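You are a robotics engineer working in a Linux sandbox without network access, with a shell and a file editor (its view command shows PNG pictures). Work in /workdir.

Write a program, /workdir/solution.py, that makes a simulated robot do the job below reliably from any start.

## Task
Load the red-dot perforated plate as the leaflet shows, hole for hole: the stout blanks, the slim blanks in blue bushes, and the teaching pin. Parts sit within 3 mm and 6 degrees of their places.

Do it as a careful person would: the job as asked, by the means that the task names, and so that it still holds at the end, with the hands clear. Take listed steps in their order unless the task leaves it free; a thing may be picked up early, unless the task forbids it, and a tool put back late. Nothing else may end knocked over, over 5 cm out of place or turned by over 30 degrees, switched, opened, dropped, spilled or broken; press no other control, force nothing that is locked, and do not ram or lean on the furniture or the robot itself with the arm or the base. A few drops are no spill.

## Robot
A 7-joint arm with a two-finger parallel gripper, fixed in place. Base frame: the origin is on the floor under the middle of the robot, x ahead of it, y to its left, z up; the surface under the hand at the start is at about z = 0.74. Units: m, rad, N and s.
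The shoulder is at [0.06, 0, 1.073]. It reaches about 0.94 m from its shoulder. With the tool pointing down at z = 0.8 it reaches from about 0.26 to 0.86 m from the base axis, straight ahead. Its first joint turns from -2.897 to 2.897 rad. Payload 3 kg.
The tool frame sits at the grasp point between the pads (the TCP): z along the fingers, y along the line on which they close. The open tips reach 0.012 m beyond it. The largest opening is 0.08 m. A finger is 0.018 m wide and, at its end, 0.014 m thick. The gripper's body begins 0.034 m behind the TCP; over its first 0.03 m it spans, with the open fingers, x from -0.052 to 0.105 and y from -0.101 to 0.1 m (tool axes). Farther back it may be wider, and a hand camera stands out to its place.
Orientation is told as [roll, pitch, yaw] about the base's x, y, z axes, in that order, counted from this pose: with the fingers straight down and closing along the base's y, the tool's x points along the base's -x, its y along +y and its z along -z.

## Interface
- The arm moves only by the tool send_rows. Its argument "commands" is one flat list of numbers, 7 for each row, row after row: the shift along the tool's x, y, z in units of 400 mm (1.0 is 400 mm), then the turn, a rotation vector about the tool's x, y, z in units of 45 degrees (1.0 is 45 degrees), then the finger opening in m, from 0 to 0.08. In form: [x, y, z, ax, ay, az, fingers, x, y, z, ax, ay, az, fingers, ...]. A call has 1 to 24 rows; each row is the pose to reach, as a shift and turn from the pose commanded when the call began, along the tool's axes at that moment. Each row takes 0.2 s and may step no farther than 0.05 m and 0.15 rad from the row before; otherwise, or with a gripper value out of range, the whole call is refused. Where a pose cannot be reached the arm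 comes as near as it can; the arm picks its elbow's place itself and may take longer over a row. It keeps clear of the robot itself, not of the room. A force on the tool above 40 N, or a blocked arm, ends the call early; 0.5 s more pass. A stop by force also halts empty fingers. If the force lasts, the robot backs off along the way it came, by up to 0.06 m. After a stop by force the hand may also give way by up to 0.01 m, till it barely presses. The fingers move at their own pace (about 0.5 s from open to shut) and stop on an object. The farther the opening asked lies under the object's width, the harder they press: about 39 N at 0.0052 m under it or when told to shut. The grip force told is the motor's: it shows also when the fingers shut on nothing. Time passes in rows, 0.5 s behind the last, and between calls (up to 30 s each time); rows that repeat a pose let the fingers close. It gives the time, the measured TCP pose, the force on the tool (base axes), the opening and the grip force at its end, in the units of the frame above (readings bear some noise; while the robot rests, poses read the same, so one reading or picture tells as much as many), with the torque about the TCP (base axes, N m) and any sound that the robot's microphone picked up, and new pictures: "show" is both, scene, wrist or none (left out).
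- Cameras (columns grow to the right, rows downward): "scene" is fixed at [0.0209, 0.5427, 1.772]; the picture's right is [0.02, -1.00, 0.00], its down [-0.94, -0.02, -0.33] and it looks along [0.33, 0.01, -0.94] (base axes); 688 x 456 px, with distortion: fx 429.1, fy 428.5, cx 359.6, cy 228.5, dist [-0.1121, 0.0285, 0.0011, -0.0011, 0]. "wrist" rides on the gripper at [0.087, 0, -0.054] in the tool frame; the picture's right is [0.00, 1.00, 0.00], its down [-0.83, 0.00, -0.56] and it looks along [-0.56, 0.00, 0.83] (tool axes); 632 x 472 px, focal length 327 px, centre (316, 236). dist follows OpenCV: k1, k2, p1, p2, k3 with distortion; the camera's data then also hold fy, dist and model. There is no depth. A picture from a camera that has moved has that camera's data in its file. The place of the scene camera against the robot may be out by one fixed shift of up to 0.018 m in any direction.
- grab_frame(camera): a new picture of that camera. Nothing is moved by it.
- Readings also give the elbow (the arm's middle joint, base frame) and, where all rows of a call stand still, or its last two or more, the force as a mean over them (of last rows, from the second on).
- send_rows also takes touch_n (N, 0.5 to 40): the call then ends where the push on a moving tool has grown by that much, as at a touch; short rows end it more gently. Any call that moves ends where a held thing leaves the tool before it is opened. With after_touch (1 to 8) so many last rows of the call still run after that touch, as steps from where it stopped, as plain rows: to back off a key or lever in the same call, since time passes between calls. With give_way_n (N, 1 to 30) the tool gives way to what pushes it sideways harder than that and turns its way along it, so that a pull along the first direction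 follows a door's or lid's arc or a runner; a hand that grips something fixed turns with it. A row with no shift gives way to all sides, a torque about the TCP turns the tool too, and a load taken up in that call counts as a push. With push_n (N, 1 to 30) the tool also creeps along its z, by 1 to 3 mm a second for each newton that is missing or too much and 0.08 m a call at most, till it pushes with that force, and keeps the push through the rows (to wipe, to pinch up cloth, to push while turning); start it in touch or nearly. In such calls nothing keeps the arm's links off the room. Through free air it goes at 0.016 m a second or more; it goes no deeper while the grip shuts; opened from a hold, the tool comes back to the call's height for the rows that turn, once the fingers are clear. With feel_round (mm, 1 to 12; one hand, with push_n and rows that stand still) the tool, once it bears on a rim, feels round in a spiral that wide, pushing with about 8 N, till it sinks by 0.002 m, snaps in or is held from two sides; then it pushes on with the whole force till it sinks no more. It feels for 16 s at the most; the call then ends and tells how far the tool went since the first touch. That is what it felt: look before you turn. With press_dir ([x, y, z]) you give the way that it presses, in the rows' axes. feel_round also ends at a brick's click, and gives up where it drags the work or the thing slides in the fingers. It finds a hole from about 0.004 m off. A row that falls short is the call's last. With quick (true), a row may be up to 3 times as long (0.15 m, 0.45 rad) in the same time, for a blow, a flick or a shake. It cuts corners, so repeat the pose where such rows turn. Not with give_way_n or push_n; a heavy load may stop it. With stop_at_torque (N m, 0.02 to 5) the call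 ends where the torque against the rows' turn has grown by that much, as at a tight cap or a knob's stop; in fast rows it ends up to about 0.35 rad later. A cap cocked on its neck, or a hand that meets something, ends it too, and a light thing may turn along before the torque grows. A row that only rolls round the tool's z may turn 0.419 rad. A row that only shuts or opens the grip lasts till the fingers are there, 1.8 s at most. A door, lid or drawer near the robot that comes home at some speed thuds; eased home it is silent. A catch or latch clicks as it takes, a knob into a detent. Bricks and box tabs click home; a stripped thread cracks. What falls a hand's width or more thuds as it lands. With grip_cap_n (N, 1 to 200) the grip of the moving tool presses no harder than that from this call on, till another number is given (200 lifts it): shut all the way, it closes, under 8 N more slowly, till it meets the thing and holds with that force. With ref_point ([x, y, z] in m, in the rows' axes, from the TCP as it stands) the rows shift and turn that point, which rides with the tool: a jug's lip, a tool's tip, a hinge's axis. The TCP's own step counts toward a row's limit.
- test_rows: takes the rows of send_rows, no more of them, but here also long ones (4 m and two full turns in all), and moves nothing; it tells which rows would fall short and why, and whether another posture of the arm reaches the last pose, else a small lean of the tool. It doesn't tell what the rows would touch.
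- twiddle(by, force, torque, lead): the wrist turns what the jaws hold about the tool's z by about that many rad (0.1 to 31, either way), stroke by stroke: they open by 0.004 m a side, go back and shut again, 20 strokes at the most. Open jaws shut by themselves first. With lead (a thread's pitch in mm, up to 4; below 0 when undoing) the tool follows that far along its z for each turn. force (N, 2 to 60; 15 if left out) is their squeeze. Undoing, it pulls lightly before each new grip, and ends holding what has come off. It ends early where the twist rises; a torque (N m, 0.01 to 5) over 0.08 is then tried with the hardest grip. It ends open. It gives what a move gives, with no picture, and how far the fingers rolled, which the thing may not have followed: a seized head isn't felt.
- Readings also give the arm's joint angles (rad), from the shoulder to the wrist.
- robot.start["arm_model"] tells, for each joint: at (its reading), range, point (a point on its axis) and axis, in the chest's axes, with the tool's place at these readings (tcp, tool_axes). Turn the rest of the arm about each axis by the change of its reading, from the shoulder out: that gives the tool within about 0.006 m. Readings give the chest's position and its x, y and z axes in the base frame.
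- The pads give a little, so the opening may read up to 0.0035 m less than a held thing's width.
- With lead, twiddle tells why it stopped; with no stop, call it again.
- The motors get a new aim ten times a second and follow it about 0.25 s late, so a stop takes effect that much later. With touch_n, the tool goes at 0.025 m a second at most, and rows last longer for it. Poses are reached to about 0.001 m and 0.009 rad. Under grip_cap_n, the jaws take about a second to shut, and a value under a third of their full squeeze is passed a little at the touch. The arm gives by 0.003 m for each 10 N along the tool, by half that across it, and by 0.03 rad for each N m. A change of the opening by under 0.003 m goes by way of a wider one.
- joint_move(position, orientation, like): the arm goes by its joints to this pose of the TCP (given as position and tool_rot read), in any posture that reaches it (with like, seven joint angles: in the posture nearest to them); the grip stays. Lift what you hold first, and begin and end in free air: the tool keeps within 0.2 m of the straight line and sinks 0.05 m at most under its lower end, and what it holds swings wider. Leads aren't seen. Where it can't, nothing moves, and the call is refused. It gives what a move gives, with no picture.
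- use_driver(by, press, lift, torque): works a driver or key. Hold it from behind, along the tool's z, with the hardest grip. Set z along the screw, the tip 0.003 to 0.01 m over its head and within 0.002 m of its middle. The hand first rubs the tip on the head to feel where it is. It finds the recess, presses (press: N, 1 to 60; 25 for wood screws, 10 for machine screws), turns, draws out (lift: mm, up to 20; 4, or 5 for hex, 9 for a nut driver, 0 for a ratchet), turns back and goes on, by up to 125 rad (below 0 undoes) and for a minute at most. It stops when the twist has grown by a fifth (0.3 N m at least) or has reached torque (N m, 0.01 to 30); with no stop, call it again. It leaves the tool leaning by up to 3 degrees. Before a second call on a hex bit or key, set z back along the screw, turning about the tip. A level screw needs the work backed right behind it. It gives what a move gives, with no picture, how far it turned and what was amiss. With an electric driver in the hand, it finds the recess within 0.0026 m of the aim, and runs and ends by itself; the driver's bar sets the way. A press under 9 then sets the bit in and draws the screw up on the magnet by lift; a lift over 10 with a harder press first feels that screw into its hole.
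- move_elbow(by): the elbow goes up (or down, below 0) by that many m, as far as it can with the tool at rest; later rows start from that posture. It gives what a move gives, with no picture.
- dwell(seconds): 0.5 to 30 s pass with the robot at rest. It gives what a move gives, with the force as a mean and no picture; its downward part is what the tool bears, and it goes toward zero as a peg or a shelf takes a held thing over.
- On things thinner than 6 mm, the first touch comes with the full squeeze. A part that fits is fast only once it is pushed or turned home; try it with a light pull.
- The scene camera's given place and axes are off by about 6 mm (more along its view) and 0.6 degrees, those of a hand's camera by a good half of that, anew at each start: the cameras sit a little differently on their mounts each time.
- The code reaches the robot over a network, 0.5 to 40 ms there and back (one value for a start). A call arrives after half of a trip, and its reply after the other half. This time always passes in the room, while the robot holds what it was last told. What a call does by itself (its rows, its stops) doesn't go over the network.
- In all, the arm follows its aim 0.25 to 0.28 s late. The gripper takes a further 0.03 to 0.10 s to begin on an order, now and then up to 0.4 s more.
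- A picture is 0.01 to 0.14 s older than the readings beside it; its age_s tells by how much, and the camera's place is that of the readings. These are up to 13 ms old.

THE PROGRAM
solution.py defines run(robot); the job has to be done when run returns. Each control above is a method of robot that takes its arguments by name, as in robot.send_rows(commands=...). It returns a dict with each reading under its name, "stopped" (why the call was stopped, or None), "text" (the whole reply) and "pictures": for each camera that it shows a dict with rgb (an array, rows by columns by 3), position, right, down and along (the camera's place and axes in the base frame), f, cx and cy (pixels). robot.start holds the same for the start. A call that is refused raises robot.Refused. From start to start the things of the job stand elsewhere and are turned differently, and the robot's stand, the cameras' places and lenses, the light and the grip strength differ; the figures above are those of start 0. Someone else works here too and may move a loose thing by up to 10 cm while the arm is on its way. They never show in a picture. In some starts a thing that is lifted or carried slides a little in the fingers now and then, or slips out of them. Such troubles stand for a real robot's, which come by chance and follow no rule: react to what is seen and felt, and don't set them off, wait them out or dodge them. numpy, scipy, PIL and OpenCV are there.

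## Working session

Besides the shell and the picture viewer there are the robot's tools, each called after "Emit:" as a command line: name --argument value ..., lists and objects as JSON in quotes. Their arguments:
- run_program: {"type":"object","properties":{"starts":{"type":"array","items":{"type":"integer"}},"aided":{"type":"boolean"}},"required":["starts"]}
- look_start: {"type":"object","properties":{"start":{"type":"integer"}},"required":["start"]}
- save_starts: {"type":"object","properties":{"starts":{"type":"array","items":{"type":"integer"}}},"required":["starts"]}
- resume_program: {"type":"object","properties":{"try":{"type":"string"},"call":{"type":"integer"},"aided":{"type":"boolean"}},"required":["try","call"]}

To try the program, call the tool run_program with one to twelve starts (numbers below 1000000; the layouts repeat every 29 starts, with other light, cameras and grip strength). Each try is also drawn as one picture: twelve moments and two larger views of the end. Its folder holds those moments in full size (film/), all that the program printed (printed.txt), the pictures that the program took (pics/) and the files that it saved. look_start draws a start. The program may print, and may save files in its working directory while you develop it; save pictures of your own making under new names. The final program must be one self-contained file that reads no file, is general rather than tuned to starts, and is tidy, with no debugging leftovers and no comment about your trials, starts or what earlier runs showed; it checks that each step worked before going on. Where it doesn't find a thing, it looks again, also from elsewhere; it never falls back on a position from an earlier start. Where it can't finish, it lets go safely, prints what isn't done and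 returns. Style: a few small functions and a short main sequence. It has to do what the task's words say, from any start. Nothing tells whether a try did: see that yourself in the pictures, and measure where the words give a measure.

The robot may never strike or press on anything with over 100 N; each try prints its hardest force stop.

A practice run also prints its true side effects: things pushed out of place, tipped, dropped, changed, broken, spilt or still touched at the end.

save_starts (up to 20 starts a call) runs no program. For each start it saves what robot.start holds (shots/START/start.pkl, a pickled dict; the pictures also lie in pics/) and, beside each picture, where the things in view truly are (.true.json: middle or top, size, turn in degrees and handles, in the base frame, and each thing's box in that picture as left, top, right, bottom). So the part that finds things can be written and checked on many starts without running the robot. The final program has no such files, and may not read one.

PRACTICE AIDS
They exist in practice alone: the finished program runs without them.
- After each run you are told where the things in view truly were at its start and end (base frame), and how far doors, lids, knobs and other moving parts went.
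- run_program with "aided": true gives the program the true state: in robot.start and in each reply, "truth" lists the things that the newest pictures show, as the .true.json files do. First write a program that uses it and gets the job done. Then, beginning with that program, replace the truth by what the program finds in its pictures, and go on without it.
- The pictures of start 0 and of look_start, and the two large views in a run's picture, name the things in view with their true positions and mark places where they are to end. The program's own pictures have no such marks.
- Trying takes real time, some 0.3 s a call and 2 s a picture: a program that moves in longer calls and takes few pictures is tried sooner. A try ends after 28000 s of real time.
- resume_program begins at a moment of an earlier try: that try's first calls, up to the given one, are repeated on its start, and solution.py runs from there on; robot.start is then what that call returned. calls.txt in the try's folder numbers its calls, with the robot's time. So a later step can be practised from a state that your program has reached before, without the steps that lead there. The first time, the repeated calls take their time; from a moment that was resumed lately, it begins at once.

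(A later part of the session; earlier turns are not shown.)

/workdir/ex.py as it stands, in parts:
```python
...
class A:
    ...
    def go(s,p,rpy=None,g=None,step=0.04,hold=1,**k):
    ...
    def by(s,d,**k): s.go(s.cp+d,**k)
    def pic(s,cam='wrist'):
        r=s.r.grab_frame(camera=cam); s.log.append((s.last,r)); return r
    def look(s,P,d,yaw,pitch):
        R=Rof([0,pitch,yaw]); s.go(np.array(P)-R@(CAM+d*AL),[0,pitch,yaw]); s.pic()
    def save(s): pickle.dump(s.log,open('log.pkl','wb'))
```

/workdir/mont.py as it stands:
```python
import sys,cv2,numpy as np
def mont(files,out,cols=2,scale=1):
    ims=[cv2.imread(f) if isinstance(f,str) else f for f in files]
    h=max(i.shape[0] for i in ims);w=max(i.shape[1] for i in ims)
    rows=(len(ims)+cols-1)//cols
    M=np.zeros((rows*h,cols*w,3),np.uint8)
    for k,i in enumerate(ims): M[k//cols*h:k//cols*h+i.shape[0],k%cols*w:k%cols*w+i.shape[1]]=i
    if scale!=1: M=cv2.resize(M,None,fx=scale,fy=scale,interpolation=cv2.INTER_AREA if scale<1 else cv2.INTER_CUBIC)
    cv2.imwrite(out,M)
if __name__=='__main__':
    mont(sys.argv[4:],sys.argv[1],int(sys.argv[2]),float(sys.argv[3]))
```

View /workdir/tmp/a.png

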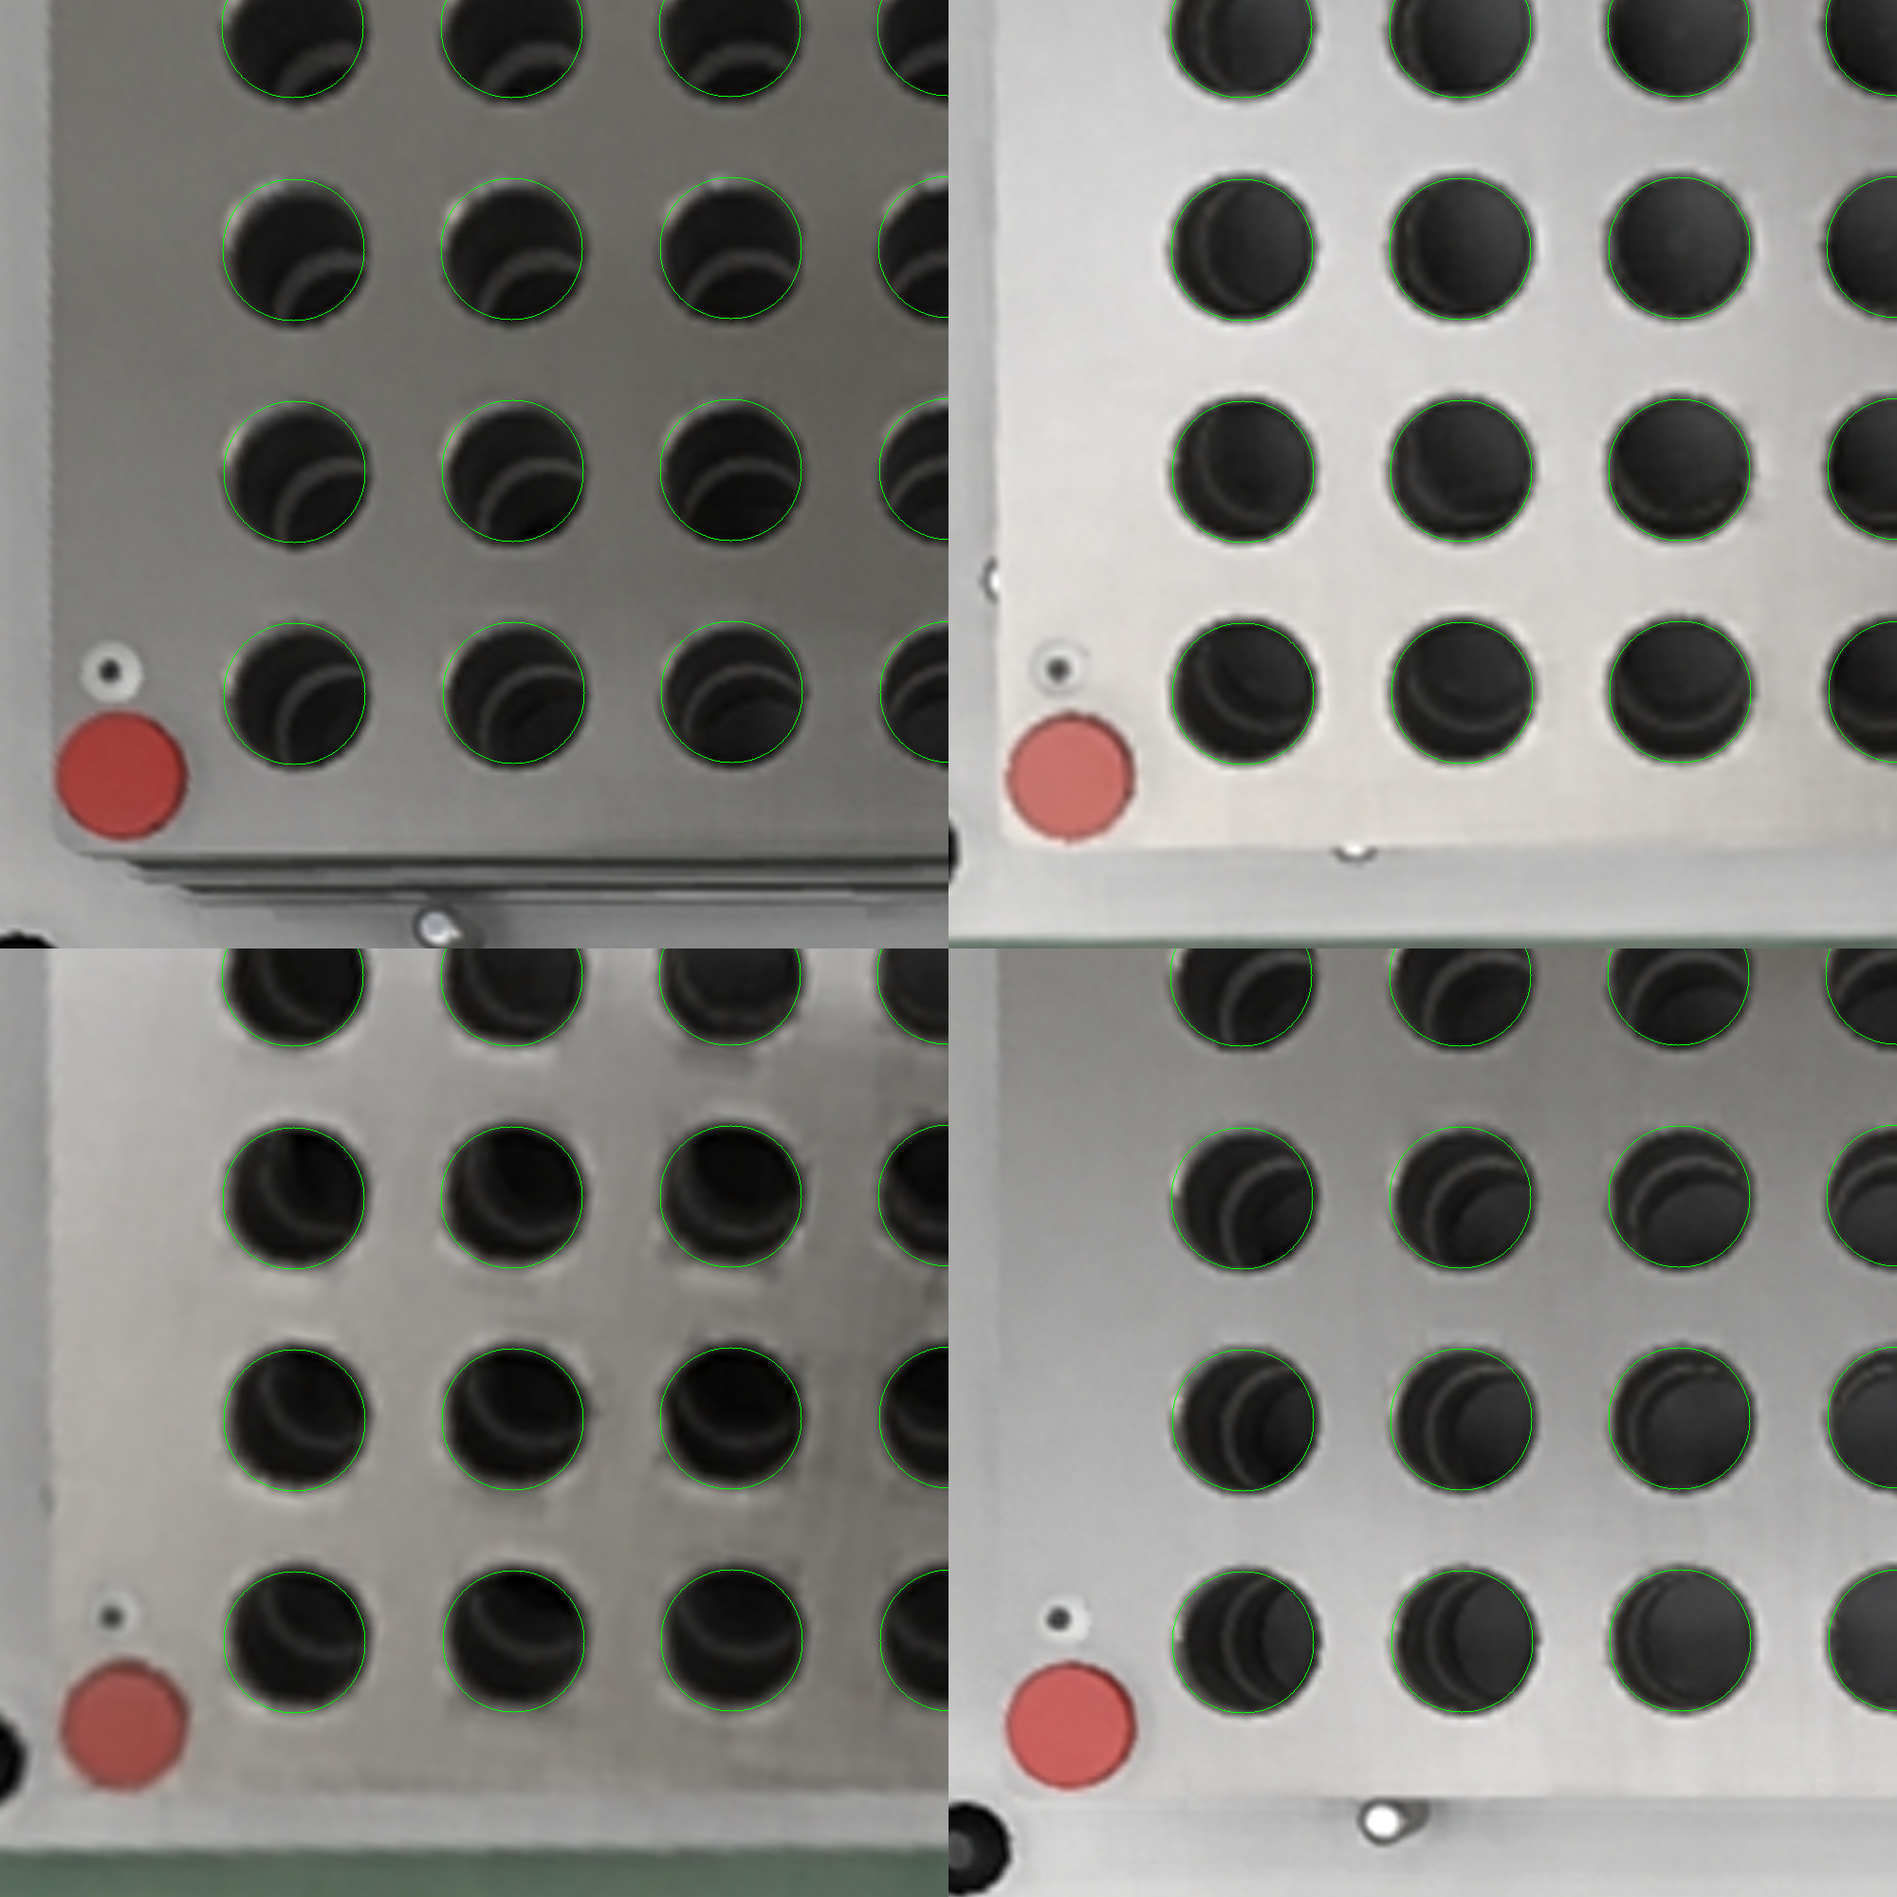

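```bash
cd /workdir; cat > solution.py <<'E'
import sys; sys.path.insert(0,'/workdir')
from ex import *
def run(robot):
    a=A(robot)
    sc=robot.start['pictures']['scene']
    if sc['position'][1]<-0.5:
        P=sc['position']+0.45*sc['along']-[0,0,0.03]; print(P)
        for rpy in ([0,0,0],[0.7,0,0],[0,0,-0.6],[0.6,0,-0.6],[0,0,1.0],[0,-0.7,1.0],[0,0.7,-2.0]):
            a.go(P,rpy); a.pic('scene')
        a.go(P,[0,0,0],g=0.02); a.pic('scene'); a.pic()
        a.save(); return
    def hole(i,j): return np.array([0.6556+(j-2.5)*0.0234,-0.065-(i-3)*0.023])
    def fine(p):
        for k in range(3):
            e=np.array(p)-a.p; e[2]=0
            if np.linalg.norm(e)<0.0003: break
            a.by(e)
    def job(xy,z,yaw,w,h,zh,zs):
        a.go([*xy,0.93],[0,0,yaw],g=w+0.016)
        a.go([*xy,z+0.03]); a.pic()
        a.go([*xy,z]); fine([*xy,0])
        a.by([0,0,0],g=0,hold=3); a.pic()
        a.by([0,0,0.03],step=0.01);a.go([*xy,0.96]); a.by([0,0,0],hold=8); print(a.last['mean force']); a.pic()
        a.go([*h,0.96],[0,0,0]); a.go([*h,zh+0.004]); fine([*h,0]); a.pic()
        for k in range(14):
            a.by([0,0,-0.004],step=0.002,touch_n=6,hold=0)
            if a.last['stopped']: break
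        a.by([0,0,0],hold=4); a.pic()
        a.by([0,0,0],g=w+0.012,hold=2); a.go([*a.cp[:2],0.93]); a.pic()
    job([0.665,0.165],0.835,0,0.014,hole(1,5),0.782+0.089,0)
    job([0.725,-0.252],0.772,0,0.021,hole(6,2),0.782+0.032,0)
    job([0.571,-0.261],0.816,1.37,0.008,hole(6,2),0.795+0.07,0)
    job([0.791,0.118],0.797,0,0.021,hole(5,0),0.782+0.057,0)
    a.look([0.655,-0.065,0.8],0.25,0,0);a.look([0.655,-0.065,0.8],0.25,1,0);a.look([0.655,-0.065,0.8],0.25,-1,0)
    a.pic('scene')
    a.save()
E
```

```text
(no output)
```

Emit:
run_program --starts '[4,12]'

```text
start 4: the program ran to its end; ended at 134 s after 124 calls; force stops 0; side effects: none; picture: runs/006_start4/film.png
truly, at the start (base frame, m): stout carbide blank middle [0.622, 0.242, 0.796], turned 120.0 degrees; stout carbide blank middle [0.644, 0.204, 0.796], turned 120.0 degrees; stout carbide blank middle [0.665, 0.165, 0.796], turned 120.0 degrees; teaching pin middle [0.791, 0.118, 0.781], turned 115.0 degrees; reducing bush middle [0.654, -0.261, 0.756], turned -149.0 degrees; slim carbide blank middle [0.571, -0.261, 0.786], turned 79.0 degrees; reducing bush middle [0.768, -0.211, 0.756], turned 145.0 degrees; slim carbide blank middle [0.562, -0.304, 0.786], turned 79.0 degrees; reducing bush middle [0.725, -0.252, 0.756], turned -92.0 degrees; slim carbide blank middle [0.554, -0.347, 0.786], turned 79.0 degrees; reducing bush middle [0.736, -0.305, 0.756], turned -37.0 degrees; slim carbide blank middle [0.545, -0.391, 0.786], turned 79.0 degrees; wide blank holder middle [0.532, -0.321, 0.755], turned -101.0 degrees
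truly, at the end (base frame, m): stout carbide blank middle [0.622, 0.242, 0.796], turned 120.0 degrees; stout carbide blank middle [0.644, 0.204, 0.796], turned 120.0 degrees; stout carbide blank middle [0.714, -0.019, 0.805], turned 120.0 degrees; teaching pin middle [0.597, -0.111, 0.796], turned 115.0 degrees; reducing bush middle [0.654, -0.261, 0.756], turned -149.0 degrees; slim carbide blank middle [0.697, -0.135, 0.784], turned 91.0 degrees; reducing bush middle [0.768, -0.211, 0.756], turned 145.0 degrees; slim carbide blank middle [0.562, -0.304, 0.786], turned 79.0 degrees; reducing bush middle [0.643, -0.134, 0.775], turned -113.0 degrees; slim carbide blank middle [0.554, -0.347, 0.786], turned 79.0 degrees; reducing bush middle [0.736, -0.305, 0.756], turned -37.0 degrees; slim carbide blank middle [0.545, -0.391, 0.786], turned 79.0 degrees; red-dot perforated plate middle [0.655, -0.065, 0.767], turned -90.0 degrees; narrow blank holder middle [0.633, 0.223, 0.755], turned -60.0 degrees; leaflet middle [0.917, -0.14, 0.873], turned -96.0 degrees; wide blank holder middle [0.532, -0.321, 0.755], turned -101.0 degrees
 ] err mm [ 0.1 -0.2 -0.5] mrad [ 2. -4.  0.] F [-0.4, 0.9, -2.0] [-0.05, 0.01, -0.03] op 0.0205 21.8 None
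t 116.4 go [ 0.5972 -0.1104  0.827 ] err mm [-0.1 -0.3 -0.5] mrad [ 2. -2.  0.] F [0.0, -0.2, -1.9] [-0.02, 0.01, -0.01] op 0.0205 22.3 None
t 117.6 go [ 0.5972 -0.1104  0.823 ] err mm [-0.2 -0.3  0. ] mrad [ 2. -4.  0.] F [0.5, 0.1, -1.2] [0.0, 0.01, 0.0] op 0.0205 21.9 None
t 118.7 go [ 0.5972 -0.1104  0.819 ] err mm [ 0.2 -0.3  0. ] mrad [ 2. -4.  0.] F [-0.3, 0.1, -1.7] [-0.01, 0.0, 0.0] op 0.0205 22.2 None
t 119.8 go [ 0.5972 -0.1104  0.815 ] err mm [ 0.  -0.1 -0.1] mrad [ 2. -4.  0.] F [0.1, 0.0, -1.2] [0.06, 0.0, 0.01] op 0.0205 21.8 None
t 121.0 go [ 0.5972 -0.1104  0.811 ] err mm [ 0.6 -0.5  1.5] mrad [ 2. -2.  0.] F [-0.8, -0.3, 2.8] [-0.01, 0.09, -0.01] op 0.0205 22.0 None
t 122.2 go [ 0.5972 -0.1104  0.807 ] err mm [ 0.5 -0.5  5.4] mrad [ 2. -2.  0.] F [-0.7, -0.5, 1.2] [0.01, 0.01, 0.03] op 0.0205 21.8 stopped in row 3: the force on the tool changed by as much as was asked; the commanded pose now lies on the row's line, as far along as the tool got
time: 122.2
position: [0.5977, -0.1109, 0.8124]
tool_rot: [0.002, -0.002, 0.0]
force: [-0.7, -0.5, 1.2]
moment: [0.01, 0.01, 0.03]
opening: 0.0205
gripper_force: 21.8
joint angles: [0.127, 0.471, -0.307, 2.21, 0.295, 0.497, -0.41]
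elbow: [0.2751, -0.0, 1.3187]
joints allow a turn about the tool's z of: [2.967, -4.189]
chest position: [-0.0003, -0.0001, 1.0732]
chest axes: [[1.0, 0.0, 0.0], [0.0, 1.0, 0.0], [0.0, 0.0, 1.0]]
stopped in row 3: the force on the tool changed by as much as was asked; the commanded pose now lies on the row's line, as far along as the tool got
t 123.7 go [ 0.5977 -0.1109  0.8124] err mm [ 0.2 -0.1  0.1] mrad [0. 0. 0.] F [-1.0, 0.6, 0.9] [0.01, 0.04, 0.01] op 0.0205 22.1 None
t 125.0 go [ 0.5977 -0.1109  0.8124] err mm [ 0.2 -0.1  0. ] mrad [0. 0. 0.] F [0.4, -0.3, 0.0] [-0.01, 0.0, -0.01] op 0.0328 0.0 None
t 126.3 go [ 0.5977 -0.1109  0.93  ] err mm [-0.2  0.7 -0.4] mrad [-2. -2. -0.] F [-0.5, 0.5, 0.4] [0.03, 0.01, 0.03] op 0.0328 0.1 None
t 127.5 go [ 0.6013 -0.065   0.9526] err mm [0.15  0.6   0.275] mrad [-0. -4. -0.] F [-0.5, -0.1, 0.0] [-0.02, 0.0, -0.01] op 0.0328 0.0 None
t 129.8 go [ 0.626  -0.1102  0.9526] err mm [0.3412 0.0291 0.175 ] mrad [ 1. -3.  5.] F [1.0, -0.5, 0.3] [0.01, 0.01, 0.01] op 0.0328 0.0 None
t 133.8 go [ 0.626  -0.0198  0.9526] err mm [ 0.0412  1.4709 -0.225 ] mrad [-3. -2.  1.] F [-0.1, 0.9, -0.5] [-0.01, 0.02, -0.01] op 0.0328 0.1 None

start 12: the program ran to its end; ended at 25 s after 18 calls; force stops 0; side effects: none; picture: runs/006_start12/film.png
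truly, at the start (base frame, m): stout carbide blank middle [0.651, 0.297, 0.796], turned 57.0 degrees; stout carbide blank middle [0.627, 0.26, 0.796], turned 57.0 degrees; stout carbide blank middle [0.604, 0.223, 0.796], turned 57.0 degrees; teaching pin middle [0.626, 0.148, 0.781], turned -109.0 degrees; reducing bush middle [0.534, -0.289, 0.756], turned 79.0 degrees; slim carbide blank middle [0.682, -0.214, 0.786], turned 90.0 degrees; reducing bush middle [0.835, -0.24, 0.756], turned -38.0 degrees; slim carbide blank middle [0.682, -0.258, 0.786], turned 90.0 degrees; reducing bush middle [0.492, -0.33, 0.756], turned 23.0 degrees; slim carbide blank middle [0.682, -0.302, 0.786], turned 90.0 degrees; reducing bush middle [0.75, -0.338, 0.756], turned -33.0 degrees; slim carbide blank middle [0.682, -0.346, 0.786], turned 90.0 degrees; narrow blank holder middle [0.639, 0.279, 0.755], turned -123.0 degrees; red-dot perforated plate middle [0.655, -0.015, 0.767], turned -90.0 degrees
truly, at the end (base frame, m): stout carbide blank middle [0.604, 0.223, 0.796], turned 57.0 degrees; teaching pin middle [0.626, 0.148, 0.781], turned -109.0 degrees; reducing bush middle [0.534, -0.289, 0.756], turned 79.0 degrees; slim carbide blank middle [0.682, -0.214, 0.786], turned 90.0 degrees; reducing bush middle [0.835, -0.24, 0.756], turned -38.0 degrees; slim carbide blank middle [0.682, -0.258, 0.786], turned 90.0 degrees; reducing bush middle [0.492, -0.33, 0.756], turned 23.0 degrees; slim carbide blank middle [0.682, -0.302, 0.786], turned 90.0 degrees; reducing bush middle [0.75, -0.338, 0.756], turned -33.0 degrees; slim carbide blank middle [0.682, -0.346, 0.786], turned 90.0 degrees; wide blank holder middle [0.655, -0.28, 0.755], turned -90.0 degrees
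[ 0.4385 -0.2853  1.1221]
t 3.2 go [ 0.4385 -0.2853  1.1221] err mm [-1.55  -1.265  0.53 ] mrad [ 2.  0. -0.] F [0.1, -0.1, -0.7] [-0.02, -0.02, 0.01] op 0.0799 0.0 None
t 5.2 go [ 0.4385 -0.2853  1.1221] err mm [-0.25   0.235 -0.67 ] mrad [ 2.  2. -0.] F [0.4, 0.6, -0.1] [-0.01, 0.0, 0.0] op 0.0799 0.1 None
t 7.5 go [ 0.4385 -0.2853  1.1221] err mm [-0.75  -0.065  0.33 ] mrad [ 0. -0. -2.] F [1.1, -0.4, 0.1] [0.03, 0.01, -0.03] op 0.0799 0.0 None
t 9.3 go [ 0.4385 -0.2853  1.1221] err mm [-0.35  -0.265  0.63 ] mrad [-0. -4. -1.] F [0.2, -0.5, 0.4] [0.01, 0.01, 0.0] op 0.0799 0.0 None
t 12.6 go [ 0.4385 -0.2853  1.1221] err mm [-0.45  -0.065  0.33 ] mrad [-1. -2. -1.] F [-0.1, -1.2, 0.8] [0.04, 0.01, 0.0] op 0.0799 0.0 None
t 14.6 go [ 0.4385 -0.2853  1.1221] err mm [-0.75   0.035 -0.27 ] mrad [-3.  3.  1.] F [0.4, 0.4, 0.6] [-0.01, -0.02, 0.0] op 0.0799 0.1 None
t 20.9 go [ 0.4385 -0.2853  1.1221] err mm [-0.95  -0.065  0.23 ] mrad [ 1.  1. -4.] F [0.2, 0.7, 0.7] [-0.01, -0.01, 0.0] op 0.0799 0.1 None
t 24.9 go [ 0.4385 -0.2853  1.1221] err mm [-0.35  -0.465 -0.37 ] mrad [-0. -2. -3.] F [-0.8, -0.4, -0.3] [0.0, -0.02, 0.03] op 0.0203 0.0 None
```

```bash
cd /workdir; grep -E '^(t |\[)' runs/006_start4/printed.txt | cut -c1-170; python3 mont.py tmp/a.png 4 0.8 $(ls runs/006_start4/pics/*wrist.png | tail -n +2); python3 mont.py tmp/b.png 3 1 $(ls runs/006_start12/pics/*.png | tail -n +3)
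```

```text
t 3.9 go [0.665 0.165 0.93 ] err mm [ 0.1  0.3 -1.7] mrad [0. 0. 0.] F [-0.2, -0.5, -0.1] [0.01, 0.01, 0.01] op 0.0297 0.1 None
t 5.0 go [0.665 0.165 0.865] err mm [-1.7  1.  -2. ] mrad [ 0.  0. -2.] F [-0.2, 0.7, 0.0] [-0.02, -0.05, -0.02] op 0.0297 0.0 None
t 6.0 go [0.665 0.165 0.835] err mm [-0.6  0.3 -1.2] mrad [0. 0. 0.] F [0.3, 0.0, 0.3] [-0.01, 0.02, 0.0] op 0.0297 0.1 None
t 6.9 go [0.6656 0.1647 0.835 ] err mm [-0.3  0.2 -1. ] mrad [ 0.  0. -2.] F [0.4, 0.1, -0.2] [-0.02, 0.01, -0.02] op 0.0297 0.0 None
t 7.8 go [0.6653 0.1648 0.835 ] err mm [-0.   0.2 -1. ] mrad [0. 0. 0.] F [-0.5, -0.8, -0.6] [0.02, -0.01, -0.04] op 0.0297 0.2 None
t 9.4 go [0.6653 0.1648 0.835 ] err mm [-0.   0.3 -1. ] mrad [ 0.  0. -2.] F [-0.1, 0.3, 0.3] [-0.01, -0.01, 0.02] op 0.0138 21.6 None
t 10.9 go [0.6653 0.1648 0.865 ] err mm [ 0.3  1.5 -0.2] mrad [0. 0. 0.] F [0.3, -0.1, -2.3] [0.0, -0.01, 0.0] op 0.0138 22.2 None
t 12.2 go [0.665 0.165 0.96 ] err mm [0.3 2.2 0.1] mrad [ 0.  0. -2.] F [0.6, 0.2, -2.0] [-0.01, 0.0, 0.01] op 0.0138 22.3 None
t 14.6 go [0.665 0.165 0.96 ] err mm [0.3 2.3 0.3] mrad [0. 0. 0.] F [0.0, 0.5, -2.8] [-0.01, -0.03, -0.01] op 0.0138 22.0 None
[-0.03, 0.21, -2.1]
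t 16.3 go [ 0.7141 -0.019   0.96  ] err mm [-0.4  0.7 -0.1] mrad [ 0.  0. -2.] F [-0.2, -0.4, -2.4] [0.02, 0.02, -0.01] op 0.0138 21.7 None
t 17.6 go [ 0.7141 -0.019   0.875 ] err mm [ 1.   0.8 -0.3] mrad [0. 0. 0.] F [0.7, 0.1, -1.8] [-0.03, -0.03, -0.04] op 0.0138 21.7 None
t 18.6 go [ 0.7131 -0.0198  0.875 ] err mm [ 0.7  0.7 -0.2] mrad [0. 0. 0.] F [0.9, -0.1, -2.1] [0.02, 0.01, -0.02] op 0.0138 21.7 None
t 19.5 go [ 0.7134 -0.0197  0.875 ] err mm [ 0.4  0.6 -0.3] mrad [0. 0. 0.] F [0.3, -0.5, -2.2] [0.01, -0.03, -0.03] op 0.0138 22.1 None
t 20.4 go [ 0.7137 -0.0196  0.875 ] err mm [ 0.1  0.5 -0.3] mrad [0. 0. 0.] F [-0.4, -0.6, -1.8] [-0.02, 0.0, 0.0] op 0.0138 22.3 None
t 21.6 go [ 0.7137 -0.0196  0.871 ] err mm [ 0.  -0.3 -0.1] mrad [ 0.  0. -2.] F [0.2, 0.5, -2.1] [-0.01, 0.01, 0.0] op 0.0138 22.0 None
t 22.7 go [ 0.7137 -0.0196  0.867 ] err mm [ 0.2 -0.1  0.2] mrad [ 0.  0. -2.] F [-1.1, -0.4, -3.2] [0.03, 0.02, -0.01] op 0.0138 22.4 None
t 23.8 go [ 0.7137 -0.0196  0.863 ] err mm [0.1 0.  0.3] mrad [ 0.  0. -2.] F [0.1, 0.7, -3.0] [0.0, -0.04, -0.01] op 0.0138 21.9 None
t 24.9 go [ 0.7137 -0.0196  0.859 ] err mm [-0.6  0.  -0.2] mrad [0. 0. 0.] F [-0.5, -0.3, -2.5] [0.01, -0.06, 0.03] op 0.0138 22.0 None
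t 26.1 go [ 0.7137 -0.0196  0.855 ] err mm [-0.7  0.1  0.2] mrad [ 0.  0. -2.] F [-0.3, 0.1, -1.8] [-0.01, 0.0, -0.02] op 0.0138 22.0 None
t 27.2 go [ 0.7137 -0.0196  0.851 ] err mm [-0.7  0.2  0.2] mrad [ 0.  0. -2.] F [-0.4, 0.0, -2.0] [-0.01, 0.03, 0.01] op 0.0138 21.9 None
t 28.3 go [ 0.7137 -0.0196  0.847 ] err mm [0.1 0.1 0.5] mrad [ 0.  0. -2.] F [0.2, 0.0, -2.7] [-0.04, 0.02, 0.02] op 0.0138 22.1 None
t 29.4 go [ 0.7137 -0.0196  0.843 ] err mm [ 0.3  0.1 -0.1] mrad [ 0.  0. -2.] F [-0.1, 0.4, -1.6] [0.01, -0.01, -0.01] op 0.0138 22.3 None
t 30.8 go [ 0.7137 -0.0196  0.839 ] err mm [-0.2  0.3  3.9] mrad [0. 0. 0.] F [-0.9, 0.1, -2.9] [0.01, 0.03, 0.0] op 0.0138 21.9 stopped in row 3: the force on the tool c
t 32.3 go [ 0.7135 -0.0193  0.8429] err mm [ 0.2 -0.1  0.3] mrad [ 0.  0. -2.] F [0.0, 0.3, -1.5] [0.02, 0.05, 0.0] op 0.0138 22.2 None
t 33.6 go [ 0.7135 -0.0193  0.8429] err mm [-0.5  0.   0. ] mrad [0. 0. 0.] F [1.4, 0.2, -0.2] [0.02, -0.04, -0.02] op 0.0255 0.1 None
t 35.0 go [ 0.7135 -0.0193  0.93  ] err mm [-0.6 -1.4 -0.4] mrad [0. 0. 0.] F [-0.5, -0.4, 0.0] [-0.03, -0.03, -0.02] op 0.0255 0.1 None
t 37.1 go [ 0.725 -0.252  0.93 ] err mm [ 0.2  0.3 -0.4] mrad [ 0.  0. -2.] F [-0.3, -0.6, -0.5] [0.0, -0.01, -0.02] op 0.0367 0.1 None
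t 38.6 go [ 0.725 -0.252  0.802] err mm [1.6 0.  0.8] mrad [ 0.  0. -2.] F [0.4, 0.4, -0.2] [-0.01, -0.04, -0.05] op 0.0367 0.0 None
t 39.5 go [ 0.725 -0.252  0.772] err mm [ 1.8 -0.3 -0.2] mrad [ 0.  0. -2.] F [-0.1, -0.3, -0.2] [0.01, 0.0, -0.02] op 0.0367 0.1 None
t 40.5 go [ 0.7232 -0.2517  0.772 ] err mm [ 1.7 -0.2 -0.4] mrad [0. 0. 0.] F [-0.3, 0.4, 0.3] [0.0, -0.04, -0.01] op 0.0367 0.2 None
t 42.0 go [ 0.7232 -0.2517  0.772 ] err mm [ 1.7 -0.2 -0.4] mrad [0. 0. 0.] F [1.0, 0.5, 0.9] [0.07, 0.0, -0.03] op 0.0206 22.2 None
t 43.5 go [ 0.7232 -0.2517  0.802 ] err mm [ 0.3 -0.4 -1.2] mrad [0. 0. 0.] F [-0.2, -0.1, 0.3] [-0.02, 0.01, 0.0] op 0.0206 21.9 None
t 45.1 go [ 0.725 -0.252  0.96 ] err mm [ 2.2  0.2 -1.1] mrad [0. 0. 0.] F [0.9, -0.2, -0.2] [0.0, -0.03, 0.0] op 0.0206 22.1 None
t 47.4 go [ 0.725 -0.252  0.96 ] err mm [ 2.2  0.2 -1.4] mrad [0. 0. 0.] F [-0.7, -0.8, -0.2] [0.0, -0.03, 0.01] op 0.0206 22.2 None
[-0.07, -0.02, -0.1]
t 49.0 go [ 0.6439 -0.134   0.96  ] err mm [-0.6  0.7 -0.4] mrad [0. 0. 0.] F [-0.2, -0.8, -0.3] [0.03, -0.03, 0.0] op 0.0206 22.6 None
t 50.5 go [ 0.6439 -0.134   0.818 ] err mm [-1.4  0.   0.9] mrad [0. 0. 0.] F [-0.8, -0.4, -0.4] [-0.01, 0.02, 0.01] op 0.0206 21.9 None
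t 51.4 go [ 0.6453 -0.134   0.818 ] err mm [-0.7 -0.4  0.9] mrad [0. 0. 0.] F [-0.3, 0.3, 0.0] [0.03, -0.02, -0.02] op 0.0206 22.0 None
t 52.3 go [ 0.6446 -0.1336  0.818 ] err mm [-1.3 -0.8 -0.3] mrad [0. 0. 0.] F [-0.4, 1.4, 0.5] [0.01, 0.0, 0.0] op 0.0206 22.4 None
t 53.2 go [ 0.6452 -0.1332  0.818 ] err mm [-0.5 -0.3 -0.4] mrad [0. 0. 0.] F [0.6, -0.5, -0.6] [-0.04, -0.01, 0.0] op 0.0206 22.0 None
t 54.4 go [ 0.6452 -0.1332  0.814 ] err mm [-0.2 -0.4 -0.9] mrad [0. 0. 0.] F [1.1, -0.1, -0.5] [-0.04, 0.03, 0.02] op 0.0206 22.3 None
t 55.6 go [ 0.6452 -0.1332  0.81  ] err mm [-0.4 -0.3  1.4] mrad [0. 0. 0.] F [1.1, -0.1, 0.1] [-0.01, -0.02, 0.03] op 0.0206 22.6 stopped in row 3: the force on the tool
t 57.1 go [ 0.6448 -0.1335  0.8114] err mm [0.1 0.1 0. ] mrad [0. 0. 0.] F [-0.1, -0.3, -0.2] [-0.04, 0.01, -0.03] op 0.0206 22.3 None
t 58.5 go [ 0.6448 -0.1335  0.8114] err mm [0.1 0.1 0. ] mrad [0. 0. 0.] F [0.2, -0.5, -0.6] [-0.02, -0.01, -0.02] op 0.0333 0.2 None
t 59.8 go [ 0.6448 -0.1335  0.93  ] err mm [-0.3  0.3  2.6] mrad [0. 0. 0.] F [-0.1, 0.5, -0.4] [0.01, -0.02, 0.02] op 0.0333 0.0 None
t 62.8 go [ 0.571 -0.261  0.93 ] err mm [-0.4  1.4  0.5] mrad [-0. -2.  2.] F [-0.4, 0.2, 0.6] [-0.01, 0.04, 0.01] op 0.0249 0.2 None
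t 64.1 go [ 0.571 -0.261  0.846] err mm [ 0.  -0.1  0.9] mrad [-0. -2.  0.] F [0.4, 0.3, -0.4] [0.0, 0.03, 0.01] op 0.0249 0.1 None
t 65.0 go [ 0.571 -0.261  0.816] err mm [-0.8 -0.4 -0.1] mrad [-0. -2.  0.] F [-0.9, -0.1, 0.2] [0.0, -0.02, 0.0] op 0.0249 0.0 None
t 66.0 go [ 0.5718 -0.2606  0.816 ] err mm [-0.3  0.2 -0.1] mrad [-0. -2.  0.] F [0.1, 0.1, -0.9] [0.0, 0.03, 0.01] op 0.0249 0.1 None
t 66.9 go [ 0.5713 -0.2612  0.816 ] err mm [-0.2 -0.3 -0.2] mrad [-0. -2.  0.] F [0.1, -0.8, 0.7] [-0.01, -0.03, 0.0] op 0.0249 0.1 None
t 67.8 go [ 0.5712 -0.2607  0.816 ] err mm [0.  0.3 0. ] mrad [-0. -2.  0.] F [-0.1, -0.3, 0.3] [-0.01, -0.01, -0.06] op 0.0249 0.1 None
t 69.3 go [ 0.5712 -0.2607  0.816 ] err mm [0.  0.3 0. ] mrad [-0. -2.  0.] F [0.6, 0.3, 0.1] [-0.02, -0.01, 0.0] op 0.0076 21.7 None
t 70.9 go [ 0.5712 -0.2607  0.846 ] err mm [ 0.4 -0.1  1.1] mrad [-0. -2.  0.] F [0.7, -0.3, -0.1] [-0.01, -0.02, 0.01] op 0.0076 21.9 None
t 72.2 go [ 0.571 -0.261  0.96 ] err mm [-0.5  2.  -0.3] mrad [0. 0. 0.] F [0.2, -0.9, -1.0] [0.0, -0.04, 0.0] op 0.0076 22.0 None
t 74.5 go [ 0.571 -0.261  0.96 ] err mm [-0.5  2.  -0.6] mrad [-0. -2.  0.] F [0.0, -0.5, 0.2] [0.01, 0.0, -0.01] op 0.0076 21.8 None
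[0.02, -0.04, -0.62]
t 77.6 go [ 0.6439 -0.134   0.96  ] err mm [-0.3  0.8  1.1] mrad [ 0.  2. -2.] F [0.4, -0.3, 0.2] [0.01, 0.0, 0.0] op 0.0076 22.1 None
t 78.9 go [ 0.6439 -0.134   0.869 ] err mm [-1.5  0.3  0.4] mrad [ 0.  2. -2.] F [-0.3, -1.0, 0.3] [0.01, -0.02, 0.02] op 0.0076 22.0 None
t 79.8 go [ 0.6454 -0.1343  0.869 ] err mm [-1.3  0.4 -0.2] mrad [ 0.  2. -2.] F [-0.6, -0.5, -0.4] [0.02, 0.0, 0.0] op 0.0076 22.5 None
t 81.0 go [ 0.6454 -0.1343  0.865 ] err mm [-0.7  0.   0. ] mrad [-2.  2. -2.] F [0.6, 0.1, -0.5] [0.0, 0.02, 0.0] op 0.0076 22.2 None
t 82.1 go [ 0.6454 -0.1343  0.861 ] err mm [0.1 0.1 1.1] mrad [-2.  0. -2.] F [1.6, -0.1, 0.7] [-0.02, -0.06, 0.01] op 0.0076 21.8 None
t 83.2 go [ 0.6454 -0.1343  0.857 ] err mm [1.9 0.4 3. ] mrad [ 0. -5.  0.] F [2.3, 0.5, 3.3] [0.06, -0.2, -0.03] op 0.0076 22.0 None
t 84.4 go [ 0.6454 -0.1343  0.853 ] err mm [0.9 0.8 1.3] mrad [-2. -3. -2.] F [1.4, 0.3, 3.4] [0.01, -0.15, 0.0] op 0.0076 22.1 None
t 85.5 go [ 0.6454 -0.1343  0.849 ] err mm [0.  0.6 0.6] mrad [-1.  2.  0.] F [0.9, 0.0, 0.0] [0.04, 0.0, 0.03] op 0.0076 22.0 None
t 86.8 go [ 0.6454 -0.1343  0.845 ] err mm [0.1 0.6 4.5] mrad [-1.  2. -2.] F [1.8, 0.8, 0.7] [0.03, -0.03, -0.02] op 0.0076 21.7 stopped in row 3: the force on the tool 
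t 88.3 go [ 0.6455 -0.1337  0.8495] err mm [0. 0. 0.] mrad [0. 0. 0.] F [-0.3, 1.3, -0.4] [-0.01, 0.04, 0.0] op 0.0076 22.3 None
t 89.7 go [ 0.6455 -0.1337  0.8495] err mm [0. 0. 0.] mrad [0. 0. 0.] F [0.1, -0.5, 1.2] [0.0, 0.02, 0.04] op 0.0196 0.1 None
t 91.0 go [ 0.6455 -0.1337  0.93  ] err mm [ 0.2 -0.3 -0.5] mrad [0. 0. 0.] F [0.0, 0.2, -0.3] [-0.03, 0.01, -0.02] op 0.0196 0.1 None
t 93.5 go [0.791 0.118 0.93 ] err mm [-1.7 -1.9  1. ] mrad [-1.  2. -2.] F [-0.4, -0.2, 0.4] [0.01, -0.01, -0.02] op 0.0368 0.1 None
t 94.8 go [0.791 0.118 0.827] err mm [-0.6  0.1  0.7] mrad [-1.  2. -2.] F [0.0, 0.7, 0.6] [0.02, -0.01, -0.01] op 0.0368 0.1 None
t 95.8 go [0.791 0.118 0.797] err mm [-1.3  0.1  1.3] mrad [-1.  2. -2.] F [0.2, 0.0, -0.4] [-0.01, -0.02, -0.02] op 0.0368 0.0 None
t 96.7 go [0.7923 0.1179 0.797 ] err mm [-0.6 -0.1  1.3] mrad [-1.  2. -2.] F [0.1, 0.1, 0.5] [-0.01, 0.02, 0.05] op 0.0368 0.1 None
t 97.6 go [0.7916 0.1181 0.797 ] err mm [-0.7  1.   1.7] mrad [-1.  2. -2.] F [-1.0, 0.3, -0.6] [0.0, -0.03, 0.01] op 0.0368 0.2 None
t 98.5 go [0.7917 0.117  0.797 ] err mm [0.2 0.9 0.2] mrad [-1.  2. -2.] F [0.6, -0.1, 0.4] [0.04, 0.01, 0.02] op 0.0368 0.0 None
t 100.0 go [0.7917 0.117  0.797 ] err mm [0.2 1.  0.2] mrad [ 0.  2. -2.] F [1.7, -0.6, 0.8] [-0.01, 0.02, -0.02] op 0.0205 22.2 None
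t 101.6 go [0.7917 0.117  0.827 ] err mm [0.2 0.  1.1] mrad [-1.  2. -2.] F [-0.7, -0.7, -1.2] [0.0, -0.01, 0.01] op 0.0205 22.3 None
t 103.1 go [0.791 0.118 0.96 ] err mm [-1.4 -0.9 -0.3] mrad [ 0.  2. -2.] F [0.4, -0.1, -0.5] [0.02, -0.01, -0.03] op 0.0205 22.1 None
t 105.5 go [0.791 0.118 0.96 ] err mm [-1.4 -0.6 -0.8] mrad [-1.  2. -2.] F [-0.6, 0.1, -2.1] [0.02, -0.02, 0.0] op 0.0205 21.9 None
[0.02, -0.04, -1.43]
t 107.8 go [ 0.5971 -0.111   0.96  ] err mm [-0.8  0.7  0.5] mrad [ 2. -4.  0.] F [-0.2, 0.4, -1.2] [0.01, 0.0, 0.01] op 0.0205 22.4 None
t 109.1 go [ 0.5971 -0.111   0.843 ] err mm [-0.5 -1.3 -1.6] mrad [ 2. -4.  0.] F [-0.2, 0.9, -1.7] [-0.01, -0.01, 0.05] op 0.0205 22.2 None
t 110.1 go [ 0.5976 -0.1097  0.843 ] err mm [ 0.3 -0.6 -1. ] mrad [ 2. -4.  0.] F [0.3, -0.3, -0.8] [0.0, -0.04, -0.03] op 0.0205 21.8 None
t 111.0 go [ 0.5968 -0.1104  0.843 ] err mm [-0.1 -0.6 -0.1] mrad [ 2. -4.  0.] F [-0.3, -0.1, -1.0] [0.03, -0.02, 0.0] op 0.0205 22.7 None
t 111.9 go [ 0.5972 -0.1104  0.843 ] err mm [-0.5 -0.6 -0.2] mrad [ 2. -4.  0.] F [0.0, 0.3, -1.8] [0.01, -0.01, 0.01] op 0.0205 22.6 None
t 113.1 go [ 0.5972 -0.1104  0.839 ] err mm [-0.5 -1.  -0.4] mrad [ 2. -4.  0.] F [-0.5, 0.2, -2.3] [0.03, -0.03, 0.01] op 0.0205 21.5 None
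t 114.2 go [ 0.5972 -0.1104  0.835 ] err mm [ 0.3 -0.1  0.1] mrad [ 2. -4.  0.] F [-0.2, -0.2, -1.6] [-0.01, -0.03, 0.0] op 0.0205 21.7 None
t 115.3 go [ 0.5972 -0.1104  0.831 ] err mm [ 0.1 -0.2 -0.5] mrad [ 2. -4.  0.] F [-0.4, 0.9, -2.0] [-0.05, 0.01, -0.03] op 0.0205 21.8 None
t 116.4 go [ 0.5972 -0.1104  0.827 ] err mm [-0.1 -0.3 -0.5] mrad [ 2. -2.  0.] F [0.0, -0.2, -1.9] [-0.02, 0.01, -0.01] op 0.0205 22.3 None
t 117.6 go [ 0.5972 -0.1104  0.823 ] err mm [-0.2 -0.3  0. ] mrad [ 2. -4.  0.] F [0.5, 0.1, -1.2] [0.0, 0.01, 0.0] op 0.0205 21.9 None
t 118.7 go [ 0.5972 -0.1104  0.819 ] err mm [ 0.2 -0.3  0. ] mrad [ 2. -4.  0.] F [-0.3, 0.1, -1.7] [-0.01, 0.0, 0.0] op 0.0205 22.2 None
t 119.8 go [ 0.5972 -0.1104  0.815 ] err mm [ 0.  -0.1 -0.1] mrad [ 2. -4.  0.] F [0.1, 0.0, -1.2] [0.06, 0.0, 0.01] op 0.0205 21.8 None
t 121.0 go [ 0.5972 -0.1104  0.811 ] err mm [ 0.6 -0.5  1.5] mrad [ 2. -2.  0.] F [-0.8, -0.3, 2.8] [-0.01, 0.09, -0.01] op 0.0205 22.0 None
t 122.2 go [ 0.5972 -0.1104  0.807 ] err mm [ 0.5 -0.5  5.4] mrad [ 2. -2.  0.] F [-0.7, -0.5, 1.2] [0.01, 0.01, 0.03] op 0.0205 21.8 stopped in row 3: the force on the t
t 123.7 go [ 0.5977 -0.1109  0.8124] err mm [ 0.2 -0.1  0.1] mrad [0. 0. 0.] F [-1.0, 0.6, 0.9] [0.01, 0.04, 0.01] op 0.0205 22.1 None
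t 125.0 go [ 0.5977 -0.1109  0.8124] err mm [ 0.2 -0.1  0. ] mrad [0. 0. 0.] F [0.4, -0.3, 0.0] [-0.01, 0.0, -0.01] op 0.0328 0.0 None
t 126.3 go [ 0.5977 -0.1109  0.93  ] err mm [-0.2  0.7 -0.4] mrad [-2. -2. -0.] F [-0.5, 0.5, 0.4] [0.03, 0.01, 0.03] op 0.0328 0.1 None
t 127.5 go [ 0.6013 -0.065   0.9526] err mm [0.15  0.6   0.275] mrad [-0. -4. -0.] F [-0.5, -0.1, 0.0] [-0.02, 0.0, -0.01] op 0.0328 0.0 None
t 129.8 go [ 0.626  -0.1102  0.9526] err mm [0.3412 0.0291 0.175 ] mrad [ 1. -3.  5.] F [1.0, -0.5, 0.3] [0.01, 0.01, 0.01] op 0.0328 0.0 None
t 133.8 go [ 0.626  -0.0198  0.9526] err mm [ 0.0412  1.4709 -0.225 ] mrad [-3. -2.  1.] F [-0.1, 0.9, -0.5] [-0.01, 0.02, -0.01] op 0.0328 0.1 None
```

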